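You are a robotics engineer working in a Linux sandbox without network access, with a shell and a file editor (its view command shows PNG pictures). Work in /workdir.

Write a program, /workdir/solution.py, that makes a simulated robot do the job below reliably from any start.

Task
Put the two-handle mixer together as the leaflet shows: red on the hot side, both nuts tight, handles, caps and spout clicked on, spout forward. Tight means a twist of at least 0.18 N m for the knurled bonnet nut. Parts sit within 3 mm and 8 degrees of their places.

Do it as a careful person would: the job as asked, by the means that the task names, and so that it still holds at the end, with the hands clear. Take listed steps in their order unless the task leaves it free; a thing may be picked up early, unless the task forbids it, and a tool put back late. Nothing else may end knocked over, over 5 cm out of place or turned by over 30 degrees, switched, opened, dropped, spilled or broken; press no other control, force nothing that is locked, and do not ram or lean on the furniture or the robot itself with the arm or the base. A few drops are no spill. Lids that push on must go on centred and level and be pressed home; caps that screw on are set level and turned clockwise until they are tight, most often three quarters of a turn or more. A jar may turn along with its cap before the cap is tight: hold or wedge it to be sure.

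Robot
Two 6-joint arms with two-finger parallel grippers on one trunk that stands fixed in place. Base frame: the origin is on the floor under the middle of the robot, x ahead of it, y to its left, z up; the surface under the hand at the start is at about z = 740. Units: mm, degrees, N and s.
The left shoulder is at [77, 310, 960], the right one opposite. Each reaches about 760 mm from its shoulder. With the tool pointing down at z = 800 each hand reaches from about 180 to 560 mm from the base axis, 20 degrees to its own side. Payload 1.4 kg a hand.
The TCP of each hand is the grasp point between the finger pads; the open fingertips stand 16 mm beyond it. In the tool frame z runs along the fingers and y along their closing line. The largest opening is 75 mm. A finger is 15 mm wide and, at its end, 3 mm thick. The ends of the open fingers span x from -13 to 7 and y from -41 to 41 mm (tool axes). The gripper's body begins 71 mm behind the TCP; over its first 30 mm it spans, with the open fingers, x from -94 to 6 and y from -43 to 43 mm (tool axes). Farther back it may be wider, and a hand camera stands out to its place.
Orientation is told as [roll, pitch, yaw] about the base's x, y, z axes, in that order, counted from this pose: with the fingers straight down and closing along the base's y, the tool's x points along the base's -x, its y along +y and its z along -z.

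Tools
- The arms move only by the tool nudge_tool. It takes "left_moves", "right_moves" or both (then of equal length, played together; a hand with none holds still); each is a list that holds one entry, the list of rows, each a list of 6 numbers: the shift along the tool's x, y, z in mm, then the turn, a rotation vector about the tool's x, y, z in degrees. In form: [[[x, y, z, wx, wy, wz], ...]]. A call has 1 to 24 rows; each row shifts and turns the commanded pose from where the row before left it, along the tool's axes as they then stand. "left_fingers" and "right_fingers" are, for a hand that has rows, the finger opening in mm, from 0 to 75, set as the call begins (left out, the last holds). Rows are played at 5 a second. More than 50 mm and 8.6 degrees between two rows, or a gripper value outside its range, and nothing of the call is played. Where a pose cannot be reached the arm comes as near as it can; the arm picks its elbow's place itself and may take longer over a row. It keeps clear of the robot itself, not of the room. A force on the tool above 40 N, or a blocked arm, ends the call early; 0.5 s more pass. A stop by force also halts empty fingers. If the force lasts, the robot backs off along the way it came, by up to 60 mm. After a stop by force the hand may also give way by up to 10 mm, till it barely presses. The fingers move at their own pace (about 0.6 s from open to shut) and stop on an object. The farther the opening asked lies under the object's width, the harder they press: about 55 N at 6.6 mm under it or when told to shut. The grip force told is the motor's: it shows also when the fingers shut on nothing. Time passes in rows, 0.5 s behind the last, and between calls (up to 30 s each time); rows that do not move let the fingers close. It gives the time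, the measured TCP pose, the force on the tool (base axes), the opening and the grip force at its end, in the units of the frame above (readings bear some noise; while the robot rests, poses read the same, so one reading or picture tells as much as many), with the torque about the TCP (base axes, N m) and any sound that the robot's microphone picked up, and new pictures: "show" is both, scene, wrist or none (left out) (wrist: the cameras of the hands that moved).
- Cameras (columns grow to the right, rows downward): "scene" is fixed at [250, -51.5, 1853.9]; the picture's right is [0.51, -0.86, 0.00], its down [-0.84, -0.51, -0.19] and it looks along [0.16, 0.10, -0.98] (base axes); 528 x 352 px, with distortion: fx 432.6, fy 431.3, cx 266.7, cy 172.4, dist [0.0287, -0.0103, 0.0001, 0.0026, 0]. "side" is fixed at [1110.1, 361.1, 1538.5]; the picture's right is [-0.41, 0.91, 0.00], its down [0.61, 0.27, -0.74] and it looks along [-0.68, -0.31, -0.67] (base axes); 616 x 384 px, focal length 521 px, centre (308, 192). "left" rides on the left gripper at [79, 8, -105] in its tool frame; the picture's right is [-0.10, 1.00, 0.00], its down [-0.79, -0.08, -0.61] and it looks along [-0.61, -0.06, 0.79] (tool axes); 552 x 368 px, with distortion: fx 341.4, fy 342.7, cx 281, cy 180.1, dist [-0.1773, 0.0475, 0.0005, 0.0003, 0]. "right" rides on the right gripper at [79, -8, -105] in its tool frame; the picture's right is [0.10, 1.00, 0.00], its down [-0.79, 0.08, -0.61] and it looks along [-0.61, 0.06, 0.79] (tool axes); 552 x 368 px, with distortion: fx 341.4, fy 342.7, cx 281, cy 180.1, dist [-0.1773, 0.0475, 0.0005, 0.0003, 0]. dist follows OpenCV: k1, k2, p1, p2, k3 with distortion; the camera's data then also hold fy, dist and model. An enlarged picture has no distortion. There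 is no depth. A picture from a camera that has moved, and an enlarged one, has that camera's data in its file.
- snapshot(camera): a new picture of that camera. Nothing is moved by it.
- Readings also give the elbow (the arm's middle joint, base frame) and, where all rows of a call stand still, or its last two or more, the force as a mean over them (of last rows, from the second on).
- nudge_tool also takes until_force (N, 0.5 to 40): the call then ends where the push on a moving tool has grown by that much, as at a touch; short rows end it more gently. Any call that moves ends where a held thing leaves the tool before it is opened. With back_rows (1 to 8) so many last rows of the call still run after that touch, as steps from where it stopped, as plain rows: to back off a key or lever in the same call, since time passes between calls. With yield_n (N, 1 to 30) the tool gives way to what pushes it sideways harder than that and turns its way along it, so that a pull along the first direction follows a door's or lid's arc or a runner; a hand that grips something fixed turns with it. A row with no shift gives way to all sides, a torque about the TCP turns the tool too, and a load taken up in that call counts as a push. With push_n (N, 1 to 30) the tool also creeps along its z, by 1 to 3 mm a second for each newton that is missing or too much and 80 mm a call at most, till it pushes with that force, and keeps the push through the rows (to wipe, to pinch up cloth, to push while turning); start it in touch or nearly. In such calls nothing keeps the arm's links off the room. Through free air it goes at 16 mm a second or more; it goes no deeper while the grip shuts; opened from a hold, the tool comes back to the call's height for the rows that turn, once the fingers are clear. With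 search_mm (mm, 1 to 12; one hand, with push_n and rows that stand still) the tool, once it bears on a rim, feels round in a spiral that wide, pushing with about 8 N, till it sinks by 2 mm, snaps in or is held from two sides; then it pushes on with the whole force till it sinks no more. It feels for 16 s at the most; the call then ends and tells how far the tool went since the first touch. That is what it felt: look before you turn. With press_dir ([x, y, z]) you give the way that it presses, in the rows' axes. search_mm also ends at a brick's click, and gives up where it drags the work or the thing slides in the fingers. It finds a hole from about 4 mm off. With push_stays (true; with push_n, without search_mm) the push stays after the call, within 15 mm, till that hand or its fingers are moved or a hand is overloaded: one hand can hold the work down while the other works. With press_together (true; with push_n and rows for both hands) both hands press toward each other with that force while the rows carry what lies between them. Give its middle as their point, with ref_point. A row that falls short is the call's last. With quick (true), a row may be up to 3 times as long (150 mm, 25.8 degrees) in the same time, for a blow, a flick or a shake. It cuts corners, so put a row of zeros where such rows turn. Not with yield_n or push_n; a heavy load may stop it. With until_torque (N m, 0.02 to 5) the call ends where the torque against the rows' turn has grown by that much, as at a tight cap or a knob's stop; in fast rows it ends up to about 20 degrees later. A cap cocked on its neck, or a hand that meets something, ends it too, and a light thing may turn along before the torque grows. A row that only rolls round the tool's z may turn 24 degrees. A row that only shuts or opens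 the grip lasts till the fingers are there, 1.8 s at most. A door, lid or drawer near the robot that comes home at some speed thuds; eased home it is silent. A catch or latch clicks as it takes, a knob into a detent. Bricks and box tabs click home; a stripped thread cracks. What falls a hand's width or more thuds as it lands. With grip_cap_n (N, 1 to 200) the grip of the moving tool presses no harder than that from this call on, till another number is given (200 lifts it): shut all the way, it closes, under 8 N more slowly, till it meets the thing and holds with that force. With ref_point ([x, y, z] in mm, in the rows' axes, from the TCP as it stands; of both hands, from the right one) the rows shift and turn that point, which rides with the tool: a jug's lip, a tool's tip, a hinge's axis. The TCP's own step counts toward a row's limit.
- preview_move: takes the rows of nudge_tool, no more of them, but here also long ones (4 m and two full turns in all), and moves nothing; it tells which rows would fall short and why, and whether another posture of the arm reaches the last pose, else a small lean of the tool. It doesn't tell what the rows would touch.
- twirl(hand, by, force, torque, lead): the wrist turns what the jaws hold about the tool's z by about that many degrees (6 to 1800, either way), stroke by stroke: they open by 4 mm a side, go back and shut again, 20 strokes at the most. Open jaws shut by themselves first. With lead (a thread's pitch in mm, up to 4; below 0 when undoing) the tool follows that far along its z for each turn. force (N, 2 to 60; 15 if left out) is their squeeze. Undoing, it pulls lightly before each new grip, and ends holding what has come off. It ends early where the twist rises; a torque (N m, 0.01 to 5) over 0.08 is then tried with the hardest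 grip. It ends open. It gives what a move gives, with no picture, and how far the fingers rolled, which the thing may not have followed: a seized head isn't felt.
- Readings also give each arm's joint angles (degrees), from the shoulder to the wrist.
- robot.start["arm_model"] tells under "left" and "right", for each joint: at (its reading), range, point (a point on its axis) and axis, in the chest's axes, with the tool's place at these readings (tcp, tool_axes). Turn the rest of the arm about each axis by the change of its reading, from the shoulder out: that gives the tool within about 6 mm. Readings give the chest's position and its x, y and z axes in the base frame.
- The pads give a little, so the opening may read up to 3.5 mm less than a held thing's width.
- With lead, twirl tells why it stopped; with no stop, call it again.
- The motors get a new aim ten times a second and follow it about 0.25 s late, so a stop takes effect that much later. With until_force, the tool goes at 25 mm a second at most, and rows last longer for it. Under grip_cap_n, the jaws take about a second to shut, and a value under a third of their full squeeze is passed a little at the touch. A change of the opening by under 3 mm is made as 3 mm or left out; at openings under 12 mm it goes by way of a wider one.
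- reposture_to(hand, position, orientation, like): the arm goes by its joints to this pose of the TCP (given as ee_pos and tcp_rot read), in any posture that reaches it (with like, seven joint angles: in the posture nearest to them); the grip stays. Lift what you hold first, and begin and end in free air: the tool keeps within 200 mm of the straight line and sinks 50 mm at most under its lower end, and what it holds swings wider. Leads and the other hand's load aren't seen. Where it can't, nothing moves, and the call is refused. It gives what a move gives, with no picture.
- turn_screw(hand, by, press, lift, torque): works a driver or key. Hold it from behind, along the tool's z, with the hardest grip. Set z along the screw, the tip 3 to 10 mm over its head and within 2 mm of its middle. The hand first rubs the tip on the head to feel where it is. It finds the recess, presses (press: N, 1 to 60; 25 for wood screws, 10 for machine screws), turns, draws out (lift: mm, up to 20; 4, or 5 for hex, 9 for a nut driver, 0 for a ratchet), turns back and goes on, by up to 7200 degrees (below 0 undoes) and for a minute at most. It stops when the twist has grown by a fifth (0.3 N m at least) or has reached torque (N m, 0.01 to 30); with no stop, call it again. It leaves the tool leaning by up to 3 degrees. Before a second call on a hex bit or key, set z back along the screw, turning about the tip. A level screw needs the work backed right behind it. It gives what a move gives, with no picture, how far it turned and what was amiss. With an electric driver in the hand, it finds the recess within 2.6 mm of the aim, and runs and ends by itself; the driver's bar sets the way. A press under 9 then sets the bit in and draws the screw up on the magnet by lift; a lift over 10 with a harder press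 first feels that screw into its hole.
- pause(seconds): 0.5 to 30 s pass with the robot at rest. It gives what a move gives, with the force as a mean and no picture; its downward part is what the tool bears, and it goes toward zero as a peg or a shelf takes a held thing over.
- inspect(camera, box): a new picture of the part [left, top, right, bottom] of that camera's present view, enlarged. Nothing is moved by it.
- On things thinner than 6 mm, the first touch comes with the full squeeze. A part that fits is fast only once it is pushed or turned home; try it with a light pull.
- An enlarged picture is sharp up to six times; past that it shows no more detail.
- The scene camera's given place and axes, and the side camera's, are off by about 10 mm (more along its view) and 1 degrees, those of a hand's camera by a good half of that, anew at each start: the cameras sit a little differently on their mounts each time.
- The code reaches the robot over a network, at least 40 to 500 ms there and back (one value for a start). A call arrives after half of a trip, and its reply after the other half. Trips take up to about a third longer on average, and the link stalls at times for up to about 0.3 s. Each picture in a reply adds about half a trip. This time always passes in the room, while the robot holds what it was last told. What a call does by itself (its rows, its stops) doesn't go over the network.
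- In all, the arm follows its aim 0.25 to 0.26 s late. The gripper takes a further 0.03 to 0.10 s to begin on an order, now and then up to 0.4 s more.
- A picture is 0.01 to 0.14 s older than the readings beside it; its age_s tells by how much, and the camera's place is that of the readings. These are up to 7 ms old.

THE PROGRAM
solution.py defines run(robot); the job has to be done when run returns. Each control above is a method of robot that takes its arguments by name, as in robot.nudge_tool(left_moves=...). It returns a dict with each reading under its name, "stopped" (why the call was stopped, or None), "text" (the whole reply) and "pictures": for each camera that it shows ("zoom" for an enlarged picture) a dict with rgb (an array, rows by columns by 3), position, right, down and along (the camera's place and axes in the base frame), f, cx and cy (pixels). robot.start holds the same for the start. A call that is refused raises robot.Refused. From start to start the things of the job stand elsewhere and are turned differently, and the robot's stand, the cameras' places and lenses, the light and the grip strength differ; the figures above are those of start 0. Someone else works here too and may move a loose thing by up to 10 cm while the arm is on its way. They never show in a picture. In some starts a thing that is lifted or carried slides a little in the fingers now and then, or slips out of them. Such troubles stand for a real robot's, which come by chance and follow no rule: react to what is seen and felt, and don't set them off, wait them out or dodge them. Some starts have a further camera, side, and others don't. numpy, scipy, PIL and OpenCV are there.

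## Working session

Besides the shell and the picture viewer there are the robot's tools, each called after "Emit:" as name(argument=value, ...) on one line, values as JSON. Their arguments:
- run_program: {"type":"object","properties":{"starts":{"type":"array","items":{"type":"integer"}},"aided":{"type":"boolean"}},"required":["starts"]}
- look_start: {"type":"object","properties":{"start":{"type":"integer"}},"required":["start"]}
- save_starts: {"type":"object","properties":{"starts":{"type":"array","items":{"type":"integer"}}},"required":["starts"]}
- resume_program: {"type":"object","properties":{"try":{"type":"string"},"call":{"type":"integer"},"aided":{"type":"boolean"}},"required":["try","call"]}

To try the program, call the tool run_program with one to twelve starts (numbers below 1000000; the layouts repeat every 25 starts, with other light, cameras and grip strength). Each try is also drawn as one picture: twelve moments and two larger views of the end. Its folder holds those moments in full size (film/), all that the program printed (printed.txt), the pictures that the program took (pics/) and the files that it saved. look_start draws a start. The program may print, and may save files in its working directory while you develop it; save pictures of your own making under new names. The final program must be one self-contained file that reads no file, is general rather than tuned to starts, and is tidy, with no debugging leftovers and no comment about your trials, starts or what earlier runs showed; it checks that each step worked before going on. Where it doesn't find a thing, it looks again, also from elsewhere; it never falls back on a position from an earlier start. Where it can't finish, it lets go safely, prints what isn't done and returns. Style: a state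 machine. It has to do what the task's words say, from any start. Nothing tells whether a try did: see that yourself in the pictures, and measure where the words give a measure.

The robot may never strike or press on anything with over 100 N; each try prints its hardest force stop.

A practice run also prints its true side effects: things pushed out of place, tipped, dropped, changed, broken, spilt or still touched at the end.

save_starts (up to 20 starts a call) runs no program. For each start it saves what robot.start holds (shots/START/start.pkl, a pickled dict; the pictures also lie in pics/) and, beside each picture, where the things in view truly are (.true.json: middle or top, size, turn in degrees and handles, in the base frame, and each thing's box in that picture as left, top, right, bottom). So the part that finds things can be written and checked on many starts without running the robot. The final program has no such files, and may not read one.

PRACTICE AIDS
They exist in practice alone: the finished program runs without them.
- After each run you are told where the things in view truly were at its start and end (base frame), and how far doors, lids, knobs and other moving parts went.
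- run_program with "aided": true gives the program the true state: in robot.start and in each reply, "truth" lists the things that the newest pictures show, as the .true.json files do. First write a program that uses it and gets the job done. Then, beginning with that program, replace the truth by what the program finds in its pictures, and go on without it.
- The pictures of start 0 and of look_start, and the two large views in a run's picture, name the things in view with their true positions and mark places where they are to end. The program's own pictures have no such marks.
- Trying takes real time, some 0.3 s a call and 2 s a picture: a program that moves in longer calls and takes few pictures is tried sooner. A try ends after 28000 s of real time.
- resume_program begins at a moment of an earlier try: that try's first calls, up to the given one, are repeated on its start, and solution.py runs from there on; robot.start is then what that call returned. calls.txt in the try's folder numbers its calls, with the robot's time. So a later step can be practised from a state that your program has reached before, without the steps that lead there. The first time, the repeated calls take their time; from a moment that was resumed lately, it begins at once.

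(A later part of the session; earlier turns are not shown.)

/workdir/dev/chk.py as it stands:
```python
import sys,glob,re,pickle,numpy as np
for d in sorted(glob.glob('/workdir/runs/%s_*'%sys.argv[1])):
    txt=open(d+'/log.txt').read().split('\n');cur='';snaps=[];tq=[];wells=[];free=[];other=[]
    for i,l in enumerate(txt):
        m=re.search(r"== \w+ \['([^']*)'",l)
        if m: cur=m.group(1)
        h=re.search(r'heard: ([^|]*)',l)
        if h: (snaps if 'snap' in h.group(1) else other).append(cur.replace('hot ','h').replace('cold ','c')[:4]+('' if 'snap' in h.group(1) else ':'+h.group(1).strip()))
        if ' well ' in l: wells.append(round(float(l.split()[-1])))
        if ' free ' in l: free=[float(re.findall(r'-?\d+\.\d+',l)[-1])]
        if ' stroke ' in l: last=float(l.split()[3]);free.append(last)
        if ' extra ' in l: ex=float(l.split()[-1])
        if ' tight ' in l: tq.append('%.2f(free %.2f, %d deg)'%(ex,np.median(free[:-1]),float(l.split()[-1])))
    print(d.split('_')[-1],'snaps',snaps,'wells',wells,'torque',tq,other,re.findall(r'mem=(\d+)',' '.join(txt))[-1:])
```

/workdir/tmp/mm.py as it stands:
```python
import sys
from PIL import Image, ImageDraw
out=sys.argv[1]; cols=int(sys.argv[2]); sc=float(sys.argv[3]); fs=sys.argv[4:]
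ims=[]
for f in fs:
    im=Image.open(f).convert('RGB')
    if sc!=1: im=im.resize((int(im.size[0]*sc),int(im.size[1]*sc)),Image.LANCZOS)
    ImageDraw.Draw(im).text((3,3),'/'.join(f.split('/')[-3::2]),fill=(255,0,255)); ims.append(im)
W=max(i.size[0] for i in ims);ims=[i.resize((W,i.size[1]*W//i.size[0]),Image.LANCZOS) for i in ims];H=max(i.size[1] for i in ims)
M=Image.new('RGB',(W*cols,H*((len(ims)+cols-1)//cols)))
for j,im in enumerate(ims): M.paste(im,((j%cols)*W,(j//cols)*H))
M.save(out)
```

Emit:
run_program(starts=[293,243,288,229,227,224,118,121,122,280])

```text
start 293: the program ran to its end; ended at 2008 s after 1191 calls; force stops 0; side effects: none; picture: runs/051_start293/film.png
truly, at the start (base frame, mm): faucet body middle [517.0, 10.0, 783.0], turned -95.0 degrees; rubber seat middle [394.0, 147.0, 745.0], turned -125.0 degrees; hot cartridge middle [613.0, 286.0, 775.0], turned -90.0 degrees; cover bell middle [539.0, 346.0, 768.0], turned -90.0 degrees; rubber seat middle [445.0, -330.0, 749.0], turned -90.0 degrees; cold cartridge middle [600.0, -265.0, 775.0], turned -90.0 degrees; cover bell middle [525.0, -210.0, 768.0], turned -90.0 degrees; drain lift rod middle [613.0, 216.0, 794.0], turned -90.0 degrees; knurled bonnet nut middle [441.0, 274.0, 752.0], turned 127.0 degrees; red banded handle middle [556.0, 199.0, 759.0], turned 116.0 degrees; hot index cap middle [288.0, 326.0, 748.0], turned -94.0 degrees; knurled bonnet nut middle [342.0, -133.0, 748.0], turned 101.0 degrees; blue banded handle middle [525.0, -290.0, 759.0], turned -90.0 degrees; cold index cap middle [425.0, -276.0, 752.0], turned 86.0 degrees; faucet spout middle [564.0, -335.0, 801.0], turned -90.0 degrees; faucet tray middle [538.0, 286.0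, 754.0], turned -90.0 degrees
truly, at the end (base frame, mm): faucet body middle [297.0, 41.0, 783.0], turned -82.0 degrees; hot cartridge middle [287.0, 116.0, 833.0], turned -133.0 degrees; cover bell middle [287.0, 117.0, 816.0], turned -132.0 degrees; cold cartridge middle [308.0, -34.0, 833.0], turned -42.0 degrees; cover bell middle [308.0, -35.0, 816.0], turned -56.0 degrees; drain lift rod middle [320.0, 44.0, 842.0], turned -97.0 degrees; knurled bonnet nut middle [286.0, 116.0, 827.0], turned 85.0 degrees; red banded handle middle [287.0, 116.0, 864.0], turned 72.0 degrees; hot index cap middle [287.0, 116.0, 881.0], turned -137.0 degrees; knurled bonnet nut middle [308.0, -35.0, 827.0], turned 114.0 degrees; blue banded handle middle [308.0, -34.0, 864.0], turned -116.0 degrees; cold index cap middle [308.0, -34.0, 881.0], turned 135.0 degrees; faucet spout middle [263.0, 36.0, 850.0], turned -82.0 degrees; faucet fittings tray middle [522.0, -269.0, 754.0], turned -91.0 degrees; faucet tray middle [538.0, 286.0, 754.0], turned -91.0 degrees
Trouble: the hot seat is not where it was.
The mixer is put together.
calls 1191 real 3505 s cpu 237

start 243: the program ran to its end; ended at 1765 s after 1227 calls; force stops 0; side effects: none; picture: runs/051_start243/film.png
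truly, at the start (base frame, mm): faucet body middle [517.0, 10.0, 783.0], turned -95.0 degrees; rubber seat middle [394.0, 147.0, 745.0], turned -125.0 degrees; hot cartridge middle [613.0, 286.0, 775.0], turned -90.0 degrees; cover bell middle [539.0, 346.0, 768.0], turned -90.0 degrees; rubber seat middle [445.0, -330.0, 749.0], turned -90.0 degrees; cold cartridge middle [600.0, -265.0, 775.0], turned -90.0 degrees; cover bell middle [525.0, -210.0, 768.0], turned -90.0 degrees; drain lift rod middle [613.0, 216.0, 794.0], turned -90.0 degrees; knurled bonnet nut middle [441.0, 274.0, 752.0], turned 127.0 degrees; red banded handle middle [556.0, 199.0, 759.0], turned 116.0 degrees; hot index cap middle [288.0, 326.0, 748.0], turned -94.0 degrees; knurled bonnet nut middle [342.0, -133.0, 748.0], turned 101.0 degrees; blue banded handle middle [525.0, -290.0, 759.0], turned -90.0 degrees; cold index cap middle [425.0, -276.0, 752.0], turned 86.0 degrees; faucet spout middle [564.0, -335.0, 801.0], turned -90.0 degrees; faucet fittings tray middle [525.0, -270.0, 754.0], turned -90.0 degrees
truly, at the end (base frame, mm): faucet body middle [295.0, 43.0, 783.0], turned -101.0 degrees; rubber seat middle [311.0, 117.0, 797.0], turned -179.0 degrees; hot cartridge middle [311.0, 117.0, 833.0], turned -131.0 degrees; cover bell middle [311.0, 118.0, 816.0], turned -132.0 degrees; rubber seat middle [280.0, -32.0, 797.0], turned -93.0 degrees; cold cartridge middle [280.0, -32.0, 833.0], turned -41.0 degrees; cover bell middle [280.0, -32.0, 816.0], turned -56.0 degrees; drain lift rod middle [318.0, 37.0, 842.0], turned -117.0 degrees; knurled bonnet nut middle [310.0, 117.0, 827.0], turned 63.0 degrees; red banded handle middle [311.0, 117.0, 864.0], turned 61.0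 degrees; hot index cap middle [311.0, 117.0, 881.0], turned -136.0 degrees; knurled bonnet nut middle [280.0, -32.0, 827.0], turned 116.0 degrees; blue banded handle middle [280.0, -32.0, 864.0], turned -116.0 degrees; cold index cap middle [280.0, -32.0, 881.0], turned 135.0 degrees; faucet spout middle [261.0, 50.0, 850.0], turned -101.0 degrees; faucet fittings tray middle [523.0, -269.0, 754.0], turned -90.0 degrees
Trouble: the hot seat is not where it was.
The mixer is put together.
calls 1227 real 3117 s cpu 221

start 288: the program ran to its end; ended at 1562 s after 1113 calls; force stops 0; side effects: none; picture: runs/051_start288/film.png
truly, at the start (base frame, mm): faucet body middle [495.0, -61.0, 783.0], turned -92.0 degrees; rubber seat middle [411.0, 88.0, 745.0], turned 178.0 degrees; hot cartridge middle [600.0, 230.0, 775.0], turned -90.0 degrees; cover bell middle [525.0, 290.0, 768.0], turned -90.0 degrees; rubber seat middle [445.0, -380.0, 749.0], turned -90.0 degrees; cold cartridge middle [600.0, -315.0, 775.0], turned -90.0 degrees; cover bell middle [525.0, -260.0, 768.0], turned -90.0 degrees; drain lift rod middle [600.0, 160.0, 794.0], turned -90.0 degrees; knurled bonnet nut middle [450.0, 230.0, 752.0], turned -90.0 degrees; red banded handle middle [462.0, 161.0, 759.0], turned -120.0 degrees; hot index cap middle [247.0, 269.0, 748.0], turned 120.0 degrees; knurled bonnet nut middle [434.0, -268.0, 752.0], turned 83.0 degrees; blue banded handle middle [525.0, -340.0, 759.0], turned -90.0 degrees; cold index cap middle [382.0, -216.0, 748.0], turned -17.0 degrees; faucet spout middle [564.0, -385.0, 801.0], turned -90.0 degrees; faucet fittings tray middle [525.0, -320.0, 754.0], turned -90.0 degrees
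truly, at the end (base frame, mm): faucet body middle [293.0, -1.0, 783.0], turned -104.0 degrees; rubber seat middle [311.0, 73.0, 797.0], turned -179.0 degrees; hot cartridge middle [311.0, 73.0, 833.0], turned -119.0 degrees; cover bell middle [311.0, 73.0, 816.0], turned -134.0 degrees; rubber seat middle [275.0, -75.0, 797.0], turned 9.0 degrees; cold cartridge middle [275.0, -75.0, 833.0], turned -45.0 degrees; cover bell middle [275.0, -75.0, 816.0], turned -44.0 degrees; drain lift rod middle [313.0, -6.0, 842.0], turned -119.0 degrees; knurled bonnet nut middle [311.0, 72.0, 827.0], turned -127.0 degrees; red banded handle middle [311.0, 73.0, 864.0], turned -135.0 degrees; hot index cap middle [311.0, 73.0, 881.0], turned 135.0 degrees; knurled bonnet nut middle [275.0, -75.0, 827.0], turned 119.0 degrees; blue banded handle middle [275.0, -75.0, 864.0], turned -119.0 degrees; cold index cap middle [275.0, -75.0, 881.0], turned 14.0 degrees; faucet spout middle [259.0, 7.0, 850.0], turned -104.0 degrees; faucet fittings tray middle [522.0, -319.0, 754.0], turned -90.0 degrees
The mixer is put together.
calls 1113 real 2777 s cpu 187

start 229: the program ran to its end; ended at 1825 s after 1193 calls; force stops 0; side effects: none; picture: runs/051_start229/film.png
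truly, at the start (base frame, mm): faucet body middle [508.0, -144.0, 783.0], turned 15.0 degrees; rubber seat middle [505.0, 190.0, 749.0], turned 108.0 degrees; hot cartridge middle [600.0, 180.0, 775.0], turned -90.0 degrees; cover bell middle [525.0, 240.0, 768.0], turned -90.0 degrees; rubber seat middle [445.0, -430.0, 749.0], turned -90.0 degrees; cold cartridge middle [600.0, -365.0, 775.0], turned -90.0 degrees; cover bell middle [525.0, -310.0, 768.0], turned -90.0 degrees; drain lift rod middle [600.0, 110.0, 794.0], turned -90.0 degrees; knurled bonnet nut middle [289.0, 105.0, 748.0], turned -28.0 degrees; red banded handle middle [498.0, 118.0, 759.0], turned 121.0 degrees; hot index cap middle [336.0, 259.0, 748.0], turned 42.0 degrees; knurled bonnet nut middle [444.0, -336.0, 752.0], turned -78.0 degrees; blue banded handle middle [525.0, -390.0, 759.0], turned -90.0 degrees; cold index cap middle [381.0, -325.0, 748.0], turned -26.0 degrees; faucet spout middle [564.0, -435.0, 801.0], turned -90.0 degrees; faucet fittings tray middle [525.0, -370.0, 754.0], turned -90.0 degrees
truly, at the end (base frame, mm): faucet body middle [327.0, -62.0, 783.0], turned -87.0 degrees; rubber seat middle [322.0, 14.0, 797.0], turned 77.0 degrees; hot cartridge middle [322.0, 14.0, 833.0], turned -121.0 degrees; cover bell middle [322.0, 14.0, 816.0], turned -137.0 degrees; rubber seat middle [331.0, -137.0, 797.0], turned 3.0 degrees; cold cartridge middle [331.0, -137.0, 833.0], turned -56.0 degrees; cover bell middle [331.0, -138.0, 816.0], turned -56.0 degrees; drain lift rod middle [349.0, -59.0, 842.0], turned -102.0 degrees; knurled bonnet nut middle [322.0, 14.0, 827.0], turned -42.0 degrees; red banded handle middle [322.0, 14.0, 864.0], turned 119.0 degrees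; hot index cap middle [322.0, 14.0, 881.0], turned 11.0 degrees; knurled bonnet nut middle [331.0, -138.0, 827.0], turned -23.0 degrees; blue banded handle middle [331.0, -137.0, 864.0], turned -132.0 degrees; cold index cap middle [331.0, -137.0, 881.0], turned 7.0 degrees; faucet spout middle [292.0, -64.0, 850.0], turned -87.0 degrees; faucet fittings tray middle [522.0, -369.0, 754.0], turned -90.0 degrees
The mixer is put together.
calls 1193 real 3074 s cpu 199

start 227: the program ran to its end; ended at 1712 s after 1200 calls; force stops 0; side effects: none; picture: runs/051_start227/film.png
truly, at the start (base frame, mm): faucet body middle [515.0, 19.0, 783.0], turned -96.0 degrees; rubber seat middle [395.0, 251.0, 745.0], turned 8.0 degrees; hot cartridge middle [600.0, 280.0, 775.0], turned -90.0 degrees; cover bell middle [525.0, 340.0, 768.0], turned -90.0 degrees; rubber seat middle [445.0, -330.0, 749.0], turned -90.0 degrees; cold cartridge middle [600.0, -265.0, 775.0], turned -90.0 degrees; cover bell middle [525.0, -210.0, 768.0], turned -90.0 degrees; drain lift rod middle [600.0, 210.0, 794.0], turned -90.0 degrees; knurled bonnet nut middle [381.0, 190.0, 748.0], turned 0.0 degrees; red banded handle middle [496.0, 196.0, 759.0], turned -94.0 degrees; hot index cap middle [405.0, 411.0, 748.0], turned -12.0 degrees; knurled bonnet nut middle [382.0, -175.0, 748.0], turned -101.0 degrees; blue banded handle middle [525.0, -290.0, 759.0], turned -90.0 degrees; cold index cap middle [473.0, -150.0, 749.0], turned 100.0 degrees; faucet spout middle [564.0, -335.0, 801.0], turned -90.0 degrees; faucet tray middle [525.0, 280.0, 754.0], turned -90.0 degrees
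truly, at the end (base frame, mm): faucet body middle [316.0, 2.0, 783.0], turned -102.0 degrees; rubber seat middle [332.0, 76.0, 797.0], turned -32.0 degrees; hot cartridge middle [333.0, 76.0, 833.0], turned -130.0 degrees; cover bell middle [332.0, 77.0, 816.0], turned -132.0 degrees; cold cartridge middle [300.0, -73.0, 833.0], turned -42.0 degrees; cover bell middle [300.0, -73.0, 816.0], turned -26.0 degrees; drain lift rod middle [337.0, -3.0, 842.0], turned -117.0 degrees; knurled bonnet nut middle [332.0, 76.0, 827.0], turned -35.0 degrees; red banded handle middle [333.0, 76.0, 864.0], turned -60.0 degrees; hot index cap middle [333.0, 76.0, 881.0], turned -128.0 degrees; blue banded handle middle [300.0, -73.0, 864.0], turned -116.0 degrees; cold index cap middle [300.0, -73.0, 881.0], turned 58.0 degrees; faucet spout middle [283.0, 9.0, 850.0], turned -102.0 degrees; faucet tray middle [525.0, 280.0, 754.0], turned -90.0 degrees; faucet fittings tray middle [523.0, -270.0, 754.0], turned -91.0 degrees
Trouble: the right hand was stopped on its way.
The mixer is put together.
calls 1200 real 3007 s cpu 211

start 224: the program ran to its end; ended at 1571 s after 1142 calls; force stops 0; side effects: none; picture: runs/051_start224/film.png
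truly, at the start (base frame, mm): faucet body middle [518.0, 21.0, 783.0], turned -94.0 degrees; rubber seat middle [416.0, 182.0, 749.0], turned 2.0 degrees; hot cartridge middle [600.0, 280.0, 775.0], turned -90.0 degrees; cover bell middle [525.0, 340.0, 768.0], turned -90.0 degrees; rubber seat middle [445.0, -330.0, 749.0], turned -90.0 degrees; cold cartridge middle [600.0, -265.0, 775.0], turned -90.0 degrees; cover bell middle [525.0, -210.0, 768.0], turned -90.0 degrees; drain lift rod middle [600.0, 210.0, 794.0], turned -90.0 degrees; knurled bonnet nut middle [425.0, 288.0, 752.0], turned -30.0 degrees; red banded handle middle [506.0, 227.0, 759.0], turned 172.0 degrees; hot index cap middle [304.0, 295.0, 748.0], turned 63.0 degrees; knurled bonnet nut middle [403.0, -139.0, 748.0], turned 28.0 degrees; blue banded handle middle [525.0, -290.0, 759.0], turned -90.0 degrees; cold index cap middle [381.0, -280.0, 748.0], turned 41.0 degrees; faucet spout middle [564.0, -335.0, 801.0], turned -90.0 degrees; faucet fittings tray middle [525.0, -270.0, 754.0], turned -90.0 degrees
truly, at the end (base frame, mm): faucet body middle [307.0, 5.0, 783.0], turned -104.0 degrees; rubber seat middle [325.0, 79.0, 797.0], turned -86.0 degrees; hot cartridge middle [325.0, 78.0, 833.0], turned -135.0 degrees; cover bell middle [325.0, 79.0, 816.0], turned -135.0 degrees; rubber seat middle [288.0, -68.0, 797.0], turned -88.0 degrees; cold cartridge middle [288.0, -69.0, 833.0], turned -44.0 degrees; cover bell middle [288.0, -69.0, 816.0], turned -58.0 degrees; drain lift rod middle [329.0, 0.0, 842.0], turned -109.0 degrees; knurled bonnet nut middle [325.0, 79.0, 827.0], turned -82.0 degrees; red banded handle middle [325.0, 78.0, 864.0], turned 143.0 degrees;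 hot index cap middle [325.0, 78.0, 881.0], turned 18.0 degrees; knurled bonnet nut middle [288.0, -69.0, 827.0], turned -26.0 degrees; blue banded handle middle [288.0, -69.0, 864.0], turned -118.0 degrees; cold index cap middle [288.0, -69.0, 881.0], turned 87.0 degrees; faucet spout middle [273.0, 13.0, 850.0], turned -104.0 degrees; faucet tray middle [524.0, 279.0, 754.0], turned -90.0 degrees
The mixer is put together.
calls 1142 real 2886 s cpu 184

start 118: the program ran to its end; ended at 1698 s after 1180 calls; force stops 0; side effects: none; picture: runs/051_start118/film.png
truly, at the start (base frame, mm): faucet body middle [517.0, 10.0, 783.0], turned -95.0 degrees; rubber seat middle [394.0, 147.0, 745.0], turned -125.0 degrees; hot cartridge middle [613.0, 286.0, 775.0], turned -90.0 degrees; cover bell middle [539.0, 346.0, 768.0], turned -90.0 degrees; rubber seat middle [445.0, -330.0, 749.0], turned -90.0 degrees; cold cartridge middle [600.0, -265.0, 775.0], turned -90.0 degrees; cover bell middle [525.0, -210.0, 768.0], turned -90.0 degrees; drain lift rod middle [613.0, 216.0, 794.0], turned -90.0 degrees; knurled bonnet nut middle [441.0, 274.0, 752.0], turned 127.0 degrees; red banded handle middle [556.0, 199.0, 759.0], turned 116.0 degrees; hot index cap middle [288.0, 326.0, 748.0], turned -94.0 degrees; knurled bonnet nut middle [342.0, -133.0, 748.0], turned 101.0 degrees; blue banded handle middle [525.0, -290.0, 759.0], turned -90.0 degrees; cold index cap middle [425.0, -276.0, 752.0], turned 86.0 degrees; faucet spout middle [564.0, -335.0, 801.0], turned -90.0 degrees; faucet fittings tray middle [525.0, -270.0, 754.0], turned -90.0 degrees
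truly, at the end (base frame, mm): faucet body middle [289.0, 36.0, 783.0], turned -95.0 degrees; rubber seat middle [295.0, 111.0, 797.0], turned -158.0 degrees; hot cartridge middle [295.0, 111.0, 833.0], turned -135.0 degrees; cover bell middle [295.0, 112.0, 816.0], turned -125.0 degrees; rubber seat middle [282.0, -40.0, 797.0], turned 27.0 degrees; cold cartridge middle [283.0, -40.0, 833.0], turned -35.0 degrees; cover bell middle [283.0, -40.0, 816.0], turned -50.0 degrees; drain lift rod middle [313.0, 36.0, 842.0], turned -109.0 degrees; knurled bonnet nut middle [295.0, 112.0, 827.0], turned 85.0 degrees; red banded handle middle [295.0, 111.0, 864.0], turned 67.0 degrees; hot index cap middle [295.0, 111.0, 881.0], turned -158.0 degrees; knurled bonnet nut middle [282.0, -40.0, 827.0], turned 119.0 degrees; blue banded handle middle [283.0, -40.0, 864.0], turned -109.0 degrees; cold index cap middle [283.0, -40.0, 881.0], turned 142.0 degrees; faucet spout middle [254.0, 39.0, 850.0], turned -95.0 degrees; faucet fittings tray middle [523.0, -269.0, 754.0], turned -90.0 degrees
The mixer is put together.
calls 1180 real 3104 s cpu 206

start 121: the program ran to its end; ended at 1820 s after 1273 calls; force stops 0; side effects: none; picture: runs/051_start121/film.png
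truly, at the start (base frame, mm): faucet body middle [523.0, -106.0, 783.0], turned 41.0 degrees; rubber seat middle [395.0, 205.0, 745.0], turned -110.0 degrees; hot cartridge middle [600.0, 180.0, 775.0], turned -90.0 degrees; cover bell middle [525.0, 240.0, 768.0], turned -90.0 degrees; rubber seat middle [445.0, -430.0, 749.0], turned -90.0 degrees; cold cartridge middle [600.0, -365.0, 775.0], turned -90.0 degrees; cover bell middle [525.0, -310.0, 768.0], turned -90.0 degrees; drain lift rod middle [600.0, 110.0, 794.0], turned -90.0 degrees; knurled bonnet nut middle [379.0, 67.0, 748.0], turned -113.0 degrees; red banded handle middle [498.0, 131.0, 759.0], turned 38.0 degrees; hot index cap middle [425.0, 321.0, 748.0], turned -113.0 degrees; knurled bonnet nut middle [440.0, -347.0, 752.0], turned 157.0 degrees; blue banded handle middle [525.0, -390.0, 759.0], turned -90.0 degrees; cold index cap middle [381.0, -341.0, 748.0], turned -92.0 degrees; faucet spout middle [564.0, -435.0, 801.0], turned -90.0 degrees; faucet fittings tray middle [525.0, -370.0, 754.0], turned -90.0 degrees
truly, at the end (base frame, mm): faucet body middle [276.0, -11.0, 783.0], turned -88.0 degrees; rubber seat middle [273.0, 65.0, 797.0], turned -155.0 degrees; hot cartridge middle [273.0, 64.0, 833.0], turned -123.0 degrees; cover bell middle [273.0, 65.0, 816.0], turned -139.0 degrees; rubber seat middle [279.0, -87.0, 797.0], turned 11.0 degrees; cold cartridge middle [279.0, -87.0, 833.0], turned -48.0 degrees; cover bell middle [278.0, -88.0, 816.0], turned -48.0 degrees; drain lift rod middle [300.0, -12.0, 842.0], turned -94.0 degrees; knurled bonnet nut middle [273.0, 65.0, 827.0], turned -156.0 degrees; red banded handle middle [273.0, 64.0, 864.0], turned 4.0 degrees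; hot index cap middle [273.0, 64.0, 881.0], turned -146.0 degrees; knurled bonnet nut middle [279.0, -87.0, 827.0], turned -169.0 degrees; blue banded handle middle [279.0, -87.0, 864.0], turned -123.0 degrees; cold index cap middle [279.0, -87.0, 881.0], turned -51.0 degrees; faucet spout middle [241.0, -12.0, 850.0], turned -88.0 degrees; faucet fittings tray middle [523.0, -369.0, 754.0], turned -90.0 degrees
Trouble: the fingers did not close cleanly on the hot seat.
Trouble: the fingers did not close cleanly on the hot seat.
The mixer is put together.
calls 1273 real 3146 s cpu 231

start 122: the program ran to its end; ended at 1621 s after 1222 calls; force stops 0; side effects: none; picture: runs/051_start122/film.png
truly, at the start (base frame, mm): faucet body middle [554.0, -4.0, 783.0], turned 58.0 degrees; rubber seat middle [387.0, 299.0, 745.0], turned -69.0 degrees; hot cartridge middle [599.0, 265.0, 775.0], turned -102.0 degrees; cover bell middle [538.0, 339.0, 768.0], turned -102.0 degrees; rubber seat middle [445.0, -330.0, 749.0], turned -90.0 degrees; cold cartridge middle [600.0, -265.0, 775.0], turned -90.0 degrees; cover bell middle [525.0, -210.0, 768.0], turned -90.0 degrees; drain lift rod middle [584.0, 196.0, 794.0], turned -102.0 degrees; knurled bonnet nut middle [441.0, 303.0, 752.0], turned -135.0 degrees; red banded handle middle [462.0, 234.0, 759.0], turned 163.0 degrees; hot index cap middle [396.0, 361.0, 748.0], turned 141.0 degrees; knurled bonnet nut middle [462.0, -240.0, 752.0], turned 31.0 degrees; blue banded handle middle [525.0, -290.0, 759.0], turned -90.0 degrees; cold index cap middle [395.0, -278.0, 750.0], turned 101.0 degrees; faucet spout middle [564.0, -335.0, 801.0], turned -90.0 degrees; faucet fittings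 tray middle [525.0, -270.0, 754.0], turned -90.0 degrees
truly, at the end (base frame, mm): faucet body middle [303.0, -1.0, 783.0], turned -85.0 degrees; rubber seat middle [297.0, 75.0, 797.0], turned -100.0 degrees; hot cartridge middle [297.0, 75.0, 833.0], turned -147.0 degrees; cover bell middle [297.0, 75.0, 816.0], turned -148.0 degrees; rubber seat middle [308.0, -77.0, 797.0], turned -87.0 degrees; cold cartridge middle [309.0, -77.0, 833.0], turned -45.0 degrees; cover bell middle [308.0, -77.0, 816.0], turned -60.0 degrees; drain lift rod middle [327.0, -1.0, 842.0], turned -107.0 degrees; knurled bonnet nut middle [297.0, 75.0, 827.0], turned 172.0 degrees; red banded handle middle [297.0, 75.0, 864.0], turned 132.0 degrees; hot index cap middle [297.0, 75.0, 881.0], turned 97.0 degrees; knurled bonnet nut middle [309.0, -77.0, 827.0], turned 107.0 degrees; blue banded handle middle [309.0, -77.0, 864.0], turned -120.0 degrees; cold index cap middle [309.0, -77.0, 881.0], turned 146.0 degrees; faucet spout middle [268.0, -4.0, 850.0], turned -85.0 degrees; faucet tray middle [525.0, 280.0, 754.0], turned -102.0 degrees
The mixer is put together.
calls 1222 real 2877 s cpu 210

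start 280: the program ran to its end; ended at 1625 s after 1249 calls; force stops 0; side effects: none; picture: runs/051_start280/film.png
truly, at the start (base frame, mm): faucet body middle [521.0, -7.0, 783.0], turned -95.0 degrees; rubber seat middle [442.0, 161.0, 745.0], turned 7.0 degrees; hot cartridge middle [600.0, 280.0, 775.0], turned -90.0 degrees; cover bell middle [525.0, 340.0, 768.0], turned -90.0 degrees; rubber seat middle [445.0, -330.0, 749.0], turned -90.0 degrees; cold cartridge middle [600.0, -265.0, 775.0], turned -90.0 degrees; cover bell middle [525.0, -210.0, 768.0], turned -90.0 degrees; drain lift rod middle [600.0, 210.0, 794.0], turned -90.0 degrees; knurled bonnet nut middle [450.0, 280.0, 752.0], turned -90.0 degrees; red banded handle middle [508.0, 186.0, 759.0], turned 44.0 degrees; hot index cap middle [343.0, 310.0, 748.0], turned -31.0 degrees; knurled bonnet nut middle [427.0, -252.0, 752.0], turned -9.0 degrees; blue banded handle middle [525.0, -290.0, 759.0], turned -90.0 degrees; cold index cap middle [384.0, -129.0, 748.0], turned 22.0 degrees; faucet spout middle [564.0, -335.0, 801.0], turned -90.0 degrees; faucet fittings tray middle [525.0, -270.0, 754.0], turned -90.0 degrees
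truly, at the end (base frame, mm): faucet body middle [299.0, 7.0, 783.0], turned -104.0 degrees; hot cartridge middle [317.0, 80.0, 833.0], turned -134.0 degrees; cover bell middle [317.0, 81.0, 816.0], turned -134.0 degrees; rubber seat middle [281.0, -67.0, 797.0], turned -89.0 degrees; cold cartridge middle [281.0, -67.0, 833.0], turned -44.0 degrees; cover bell middle [281.0, -68.0, 816.0], turned -59.0 degrees; drain lift rod middle [321.0, 0.0, 842.0], turned -119.0 degrees; red banded handle middle [317.0, 80.0, 864.0], turned -14.0 degrees; hot index cap middle [317.0, 80.0, 881.0], turned -75.0 degrees; knurled bonnet nut middle [281.0, -67.0, 827.0], turned 15.0 degrees; blue banded handle middle [281.0, -67.0, 864.0], turned -118.0 degrees; cold index cap middle [281.0, -67.0, 881.0], turned 39.0 degrees; faucet spout middle [265.0, 15.0, 850.0], turned -103.0 degrees; faucet tray middle [525.0, 279.0, 754.0], turned -90.0 degrees; faucet fittings tray middle [522.0, -269.0, 754.0], turned -91.0 degrees
Trouble: the fingers did not close cleanly on the hot seat.
Trouble: the fingers did not close cleanly on the hot seat.
The mixer is put together.
calls 1249 real 2904 s cpu 226
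```

```bash
cd /workdir; python3 dev/chk.py 051; grep -h " well " runs/051_*/log.txt | awk '{print $6, $7, $8, $9, $NF}' | tr '\n' '|' | cut -c1-1500; echo; for s in 121 280; do echo "--- $s"; grep -n "option\|shut\|Trouble\|settle\|see hot seat\|== FETCH\|examine" runs/051_start$s/log.txt | awk -F: '$1>60' | sed -n '1,70p' | grep -A60 "FETCH" | head -48 | cut -c1-150; done
```

```text
start118 snaps ['hhan', 'chan', 'hcap', 'ccap', 'spou'] wells [38, 44, 1, 55, 1] torque ['0.42(free 0.10, 1102 deg)', '0.39(free 0.08, 1098 deg)'] [] ['315']
start121 snaps ['hhan', 'chan', 'hcap', 'ccap', 'spou'] wells [58, 50, 48, 2, 57, 2] torque ['0.38(free 0.09, 1096 deg)', '0.42(free 0.09, 1109 deg)'] [] ['320']
start122 snaps ['hhan', 'chan', 'hcap', 'ccap', 'spou'] wells [47, 1, 50, 1] torque ['0.42(free 0.10, 1100 deg)', '0.44(free 0.10, 1101 deg)'] [] ['284']
start224 snaps ['hhan', 'chan', 'hcap', 'ccap', 'spou'] wells [42, 2, 52, 2] torque ['0.46(free 0.10, 1092 deg)', '0.51(free 0.09, 1094 deg)'] [] ['280']
start227 snaps ['hhan', 'chan', 'hcap', 'ccap', 'spou'] wells [50, 1, 62, 2] torque ['0.47(free 0.10, 1103 deg)', '0.39(free 0.09, 1095 deg)'] [] ['281']
start229 snaps ['hhan', 'chan', 'hcap', 'ccap', 'spou'] wells [28, 1, 40, 1] torque ['0.48(free 0.12, 1094 deg)', '0.47(free 0.11, 1101 deg)'] [] ['285']
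start243 snaps ['hhan', 'chan', 'hcap', 'ccap', 'spou'] wells [55, 54, 51, 1, 58, 1] torque ['0.41(free 0.09, 1106 deg)', '0.37(free 0.07, 1093 deg)'] [] ['322']
start280 snaps ['hhan', 'chan', 'hcap', 'ccap', 'spou'] wells [46, 40, 44, 1, 48, 1] torque ['0.41(free 0.08, 1089 deg)', '0.39(free 0.05, 1106 deg)'] [] ['322']
start288 snaps ['hhan', 'chan', 'hcap', 'ccap', 'spou'] wells [30, 1, 52, 1] torque ['0.38(free 0.07, 1102 deg)', '0.43(free 0.11, 1095 deg)'] [] ['279']
start293 snaps ['hhan', 'chan', 'hcap', 'ccap', 'spou'] wells [51, 52, 2, 54, 1] torque ['0.45(free 0.10, 1100 deg)', '0.39(free 0.10, 1089 deg)'] [] ['327']
10.0 [282. 36.] 37.950058 37.950058|11.0 [283. 40.] 44.16348 44.16348|11.0 [280. 41.] 0.8439553 0.8439553|10.0 [283. 37.] 54.834625 54.834625|10.0 [279. 36.] 1.0890142 1.0890142|10.0 [283. 34.] 58.315845 58.315845|11.0 [280. 39.] 50.21058 50.21058|11.0 [284. 40.] 47.76958 47.76958|11.0 [282. 42.] 2.3511415 2.3511415|9.0 [279. 37.] 56.636803 56.636803|10.0 [280. 38.] 1.6144857 1.6144857|10.0 [283. 33.] 47.028557 47.028557|11.0 [277. 40.] 1.0829362 1.0829362|15.0 [277. 41.] 50.485825 50.485825|15.0 [279. 38.] 1.4962642 1.4962642|15.0 [279. 33.] 42.082176 42.082176|15.0 [285. 37.] 1.5649414 1.5649414|9.0 [281. 34.] 51.517883 51.517883|10.0 [284. 36.] 2.0166278 2.0166278|15.0 [280. 41.] 49.907616 49.907616|15.0 [287. 36.] 1.1919423 1.1919423|10.0 [282. 37.] 61.95568 61.95568|10.0 [279. 37.] 1.5465405 1.5465405|15.0 [280. 37.] 27.89841 27.89841|15.0 [282. 37.] 0.604995 0.604995|10.0 [286. 36.] 39.91279 39.91279|11.0 [283. 40.] 0.93719053 0.93719053|10.0 [284. 39.] 55.114803 55.114803|10.0 [279. 41.] 54.247746 54.247746|10.0 [280. 42.] 51.42621 51.42621|11.0 [285. 44.] 1.0687883 1.0687883|10.0 [280. 36.] 58.339657 58.339657|10.0 [281. 37.] 1.289878 1.289878|10.0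 [281. 41.] 46.02208 46.02208|12.0 [283. 48.] 39.950653 39.950653|11.0 [286. 42.] 43.677475 43.677475|10.0 [283. 40.] 0.7761464 0.7761464|9.0 [285. 35.] 47.73716 47.73716|10.0 [278. 38.] 1.4724212 1.4724212|14.0 [279. 35.] 29.773663 29.773663|15.0 [280. 38.] 1.4253302 1.4253302|11.0 [284. 36.] 51.555344 51.555344|10.0 [278. 

--- 121
124:231 == FETCH ['hot seat'] t=278 real=438 cpu=38 mem=272
125:232   see hot seat 0.66 sz:0.66 moved [ 0.2 -0.2  0.  -0.1  0.1 -0. ]
126:232       option -42 left -15 5 5.5 38.2 True -0.6
127:232       option 2 left 0 5 5.5 38.2 True 2.0
128:232       option 6 left 0 10 5.5 38.2 True 2.8
129:232       option 6 left 0 15 5.5 38.2 True 3.5
130:233   see hot seat 0.70 l:0.70 moved [-0.2  0.  -0.   0.   0.  -0. ]
131:234    settle 0 [ 0.8 -0.7  3. ] [0. 0. 0. 0. 0. 0.]
132:235   see hot seat 0.67 l:0.67 moved [ 0.  0. -0. -0.  0.  0.]
133:236    settle 0 [-0.5 -1.3  1.4] [0. 0. 0. 0. 0. 0.]
134:237    settle 0 [-0.9 -0.9  1.5] [0. 0. 0. 0. 0. 0.]
135:238    shut 0.0 30.7
136:Trouble: the fingers did not close cleanly on the hot seat.
149:265   see hot seat 0.56 sz:0.65 lz:0.49 rz:0.55 moved [ 0.  -0.  -0.4 -0.3  0.8 -0.1]
150:265   see hot seat 0.56 sz:0.63 lz:0.50 rz:0.54 moved [ 0.1  0.2 -1.   0.9  0.7 -0.1]
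151:265   see hot seat 0.14 sz:0.41 lz:0.34(36x) rz:0.17(0x) moved [ -0.1   1.5  -0.3 -10.6   6.4   0. ]
152:265   see hot seat 0.17 sz:0.27 lz:0.24 rz:0.18(0x) moved [ 2.9 -0.4  0.1  2.   0.   0.1]
153:265   see hot seat 0.17 sz:0.27 lz:0.24 rz:0.07(0x) moved [-2.7 -0.4  0.2  0.5  0.8 -0. ]
154:265   see hot seat 0.09 sz:0.26 lz:0.19(0x) rz:0.16(0x) moved [-0.4  2.4  6.2 -0.3  4.6  0. ]
155:265   see hot seat 0.23 sz:0.41 lz:0.12(0x) rz:0.27 moved [-1.3 -0.5 -0.3 -5.6 18.3 -0.2]
156:265   see hot seat 0.15 sz:0.24 lz:0.10(0x) rz:0.20 moved [ 0.7  0.2  0.2  1.8 -1.1 -0.3]
157:265    examine [(0, np.float64(0.56)), (2, np.float64(0.56)), (99, np.float64(0.14)), (91, np.float64(0.17)), (89, np.float64(0.17)), (103, np.flo
158:267 == FETCH ['hot seat'] t=341 real=526 cpu=51 mem=272
159:267       option -72 left -30 5 5.5 38.2 True -1.3
160:267       option -70 left -30 10 5.5 38.2 True -1.3
161:267       option -68 left -60 5 5.5 38.2 True -1.2
162:267       option -67 left 30 5 5.5 38.2 True -1.2
163:267       option -58 left -30 5 5.5 30.2 True -0.9
164:267       option -42 left -45 5 5.5 30.2 True -0.5
165:267       option -37 left -90 5 5.5 38.2 True -0.4
166:267       option -22 left 0 5 5.5 38.2 True 0.1
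167:267       option -16 left 0 10 5.5 38.2 True 0.8
168:267       option -10 left 0 15 5.5 38.2 True 1.5
169:267       option -6 left 0 20 5.5 38.2 True 2.0
170:267       option -5 left 0 20 7.5 38.2 True 2.7
171:268   see hot seat 0.65 l:0.65 moved [ 0.1  0.  -0.4 -0.1  0.1 -0. ]
172:269    settle 0 [ 0.1 -0.7  1.5] [0. 0. 0. 0. 0. 0.]
173:270   see hot seat 0.66 l:0.66 moved [ 0.   0.   0.   0.  -0.1  0. ]
174:271    settle 0 [-0.7 -1.4  1.1] [0. 0. 0. 0. 0. 0.]
175:273    settle 1 [-0.1  0.1  0.7] [ 0.   0.   0.  -0.2  0.3  0. ]
176:274    shut 0.0 39.3
177:Trouble: the fingers did not close cleanly on the hot seat.
190:301   see hot seat 0.59 sz:0.66 lz:0.51 rz:0.59 moved [-0.2 -0.  -0.8 -0.9  1.  -0.1]
191:301   see hot seat 0.57 sz:0.64 lz:0.49 rz:0.58 moved [ 0.2  0.1 -1.4 -1.5  0.7  0. ]
192:301   see hot seat 0.13 sz:0.38 lz:0.19(0x) rz:0.16(0x) moved [ 0.2  2.  -0.7 -3.7  1.9 -0. ]
193:301   see hot seat 0.15 sz:0.24 lz:0.22 rz:0.18(0x) moved [ 5.4  0.8 -0.1  0.8  1.7  0. ]
194:301   see hot seat 0.10 sz:0.30(11) lz:0.19(0x) rz:0.18(0x) moved [ -1.2  -3.4   0.6 -24.2   9.7  -0. ]
195:301   see hot seat 0.10 sz:0.29 lz:0.19(0x) rz:0.19(0x) moved [-0.6  1.2  1.8  6.6  5.7  0. ]
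--- 280
88:151 == FETCH ['hot seat'] t=166 real=283 cpu=24 mem=271
89:152   see hot seat 0.53 sz:0.53 | sz:0.57 moved [ 0.1  0.2  0.1  0.5 -3.3 -0. ]
90:152       option -67 left -15 5 5.5 38.2 True -1.2
91:152       option -55 left 0 5 5.5 38.2 True -0.9
92:152       option -46 left -75 5 5.5 38.2 True -0.6
93:152       option 4 left -90 5 5.5 38.2 True 2.5
94:153   see hot seat 0.71 l:0.71 moved [-0.2 -0.  -0.1 -0.8  1.6  0. ]
95:154    settle 0 [0.5 2.2 2.2] [0. 0. 0. 0. 0. 0.]
96:155   see hot seat 0.62 l:0.62 moved [ 0.  -0.1  0.3 -0.5  0.7  0. ]
97:157    settle 1 [-0.8  0.9  1.2] [ 0.   0.   0.   0.3 -0.5  0. ]
98:162    settle 4 [0.7 0.4 4.7] [ 0.2  1.8  0.4 -1.6 -0.8  0.1]
99:163    shut 0.0 17.8
100:Trouble: the fingers did not close cleanly on the hot seat.
113:190   see hot seat 0.57 sz:0.56 lz:0.55 rz:0.59 moved [-1.   0.3 -1.5 -0.4  3.9 -0.1]
114:190   see hot seat 0.57 sz:0.56 lz:0.56 rz:0.59 moved [-1.1  0.1 -1.6 -0.5  5.5 -0.1]
115:190   see hot seat 0.22 sz:0.41 lz:0.27(11) rz:0.13(0x) moved [ 3.1 -0.8  0.1 -3.7  4.   0.2]
116:190   see hot seat 0.24 sz:0.47(13) lz:0.26 rz:0.09(0x) moved [ 4.5  5.3  3.7 -4.  -3.  -0.1]
117:190   see hot seat 0.22 sz:0.37(13) lz:0.30(14) rz:0.12(0x) moved [ 4.2 -7.2  0.3 -3.  10.1  1.2]
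118:190   see hot seat 0.17 sz:0.50 lz:0.19(0x) rz:0.08(0x) moved [ 0.6  2.8 -0.2 -0.7  0.1 -0. ]
119:190   see hot seat 0.20 sz:0.33 lz:0.18(0x) rz:0.26(12) moved [ 6.1 -0.8  0.4 -7.8  2.6 -0.3]
120:190   see hot seat 0.15 sz:0.22 lz:0.11(0x) rz:0.23(11) moved [-5.7 -1.6 -2.3 -1.1  3.1 -0. ]
121:190    examine [(0, np.float64(0.57)), (2, np.float64(0.57)), (88, np.float64(0.22)), (92, np.float64(0.24)), (88, np.float64(0.22)), (90, np.floa
122:192 == FETCH ['hot seat'] t=231 real=390 cpu=38 mem=271
123:192       option -68 left -15 5 5.5 38.2 True -1.2
124:192       option -66 left 0 5 5.5 38.2 True -1.2
125:192       option -65 left -15 10 5.5 38.2 True -1.1
126:192       option -60 left 30 5 5.5 38.2 True -1.0
127:192       option -54 left 45 5 5.5 38.2 True -0.8
128:192       option -32 left 75 5 5.5 38.2 True -0.3
129:192       option -23 left 75 10 5.5 38.2 True 0.0
130:192       option 0 left -90 5 5.5 38.2 True 2.6
131:193   see hot seat 0.68 l:0.68 moved [ 0.1 -0.1  1.  -0.1 -0.5  0.1]
132:194    settle 0 [0.4 1.9 2.3] [0. 0. 0. 0. 0. 0.]
133:195   see hot seat 0.62 l:0.62 moved [ 0.   0.  -0.1  0.  -0.2  0. ]
134:196    settle 0 [1.  0.8 2.2] [0. 0. 0. 0. 0. 0.]
135:201    settle 4 [1.5 0.7 5.3] [ 0.3  2.1  0.1 -1.3 -0.8  0.2]
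136:202    shut 0.0 21.8
137:Trouble: the fingers did not close cleanly on the hot seat.
150:229   see hot seat 0.56 sz:0.56 lz:0.56 rz:0.57 moved [-0.9  0.9 -2.3 -0.4  0.1  0.2]
151:229   see hot seat 0.56 sz:0.56 lz:0.56 rz:0.57 moved [-0.5  0.2 -2.5 -0.6  1.1  0.2]
152:229   see hot seat 0.23 sz:0.33 lz:0.13(0x) rz:0.35(10) moved [ 2.7 -3.4  0.2  1.2  1.2 -0. ]
153:229   see hot seat 0.21 sz:0.33 lz:0.14(0x) rz:0.32 moved [ 4.7  1.1 -0.2 -0.8  1.  -0.1]
154:229   see hot seat 0.11 sz:0.33 lz:0.16(0x) rz:0.11(0x) moved [ 0.4 -1.8 -0.1  2.9  0.1  0. ]
155:229   see hot seat 0.17 sz:0.51 lz:0.12(0x) rz:0.09(0x) moved [ 1.   5.   0.   2.2  1.1 -0. ]
156:229   see hot seat 0.21 sz:0.18(0x) lz:0.36(11) rz:0.27 moved [  8.3  -2.5  -2.2 -13.7   3.6  -0.8]
157:229   see hot seat 0.16 sz:0.48 lz:0.14(0x) rz:0.11(0x) moved [ 0.5  3.7  0.1 24.2 -2.6 -0. ]
158:229    examine [(0, np.float64(0.56)), (1, np.float64(0.56)), (92, np.float64(0.23)), (88, np.float64(0.21)), (89, np.float64(0.11)), (89, np.floa
159:231 == FETCH ['hot seat'] t=297 real=497 cpu=54 mem=322
```

```bash
cd /workdir; for s in 121 280; do grep -n "option\|shut\|settle" runs/051_start$s/log.txt | awk -F: '$1>159' | grep -B6 -m3 "shut 1" | head -8 | cut -c1-120; done; ls runs/051_start121 runs/051_start280 | grep "l_hot_seat" | tr '\n' ' '; python3 tmp/mm.py tmp/a.png 3 0.62 runs/051_start121/v0235_l_hot_seat.jpg runs/051_start121/v0270_l_hot_seat.jpg runs/051_start121/v0265_r_hot_seat.jpg runs/051_start280/v0155_l_hot_seat.jpg runs/051_start280/v0190_l_hot_seat.jpg  runs/040_start39/v0335_r_body.jpg
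```

```text
206:303       option -19 left 0 10 5.5 38.2 True 0.5
207:303       option -14 left 0 15 5.5 38.2 True 1.1
208:303       option -9 left 0 20 5.5 38.2 True 1.7
210:305    settle 0 [ 1.6 -0.4  2. ] [0. 0. 0. 0. 0. 0.]
212:307    settle 0 [-1.1 -0.7  1. ] [0. 0. 0. 0. 0. 0.]
213:308    settle 0 [-0.4  0.5  0.8] [0. 0. 0. 0. 0. 0.]
214:309    shut 15.1 12.5
--
165:231       option -46 left 75 15 5.5 38.2 True -0.5
166:231       option -43 left 75 20 5.5 38.2 True -0.4
167:231       option -3 left -90 5 7.5 38.2 True 3.0
169:233    settle 0 [2.4 0.4 2.9] [0. 0. 0. 0. 0. 0.]
171:236    settle 1 [ 0.2 -0.2  0.7] [ 0.2  0.2  0.2 -0.2 -0.1  0.3]
172:237    settle 0 [-0.5 -1.   1. ] [ 0.2  0.2  0.2 -0.2 -0.1  0.3]
173:238    shut 15.2 7.4
--
v0233_l_hot_seat.jpg v0235_l_hot_seat.jpg v0265_l_hot_seat.jpg v0268_l_hot_seat.jpg v0270_l_hot_seat.jpg v0301_l_hot_seat.jpg v0304_l_hot_seat.jpg v0306_l_hot_seat.jpg v0317_l_hot_seat.jpg v0321_l_hot_seat.jpg v0153_l_hot_seat.jpg v0155_l_hot_seat.jpg v0190_l_hot_seat.jpg v0193_l_hot_seat.jpg v0195_l_hot_seat.jpg v0229_l_hot_seat.jpg v0232_l_hot_seat.jpg v0234_l_hot_seat.jpg v0246_l_hot_seat.jpg v0250_l_hot_seat.jpg v0262_l_hot_seat.jpg 
```

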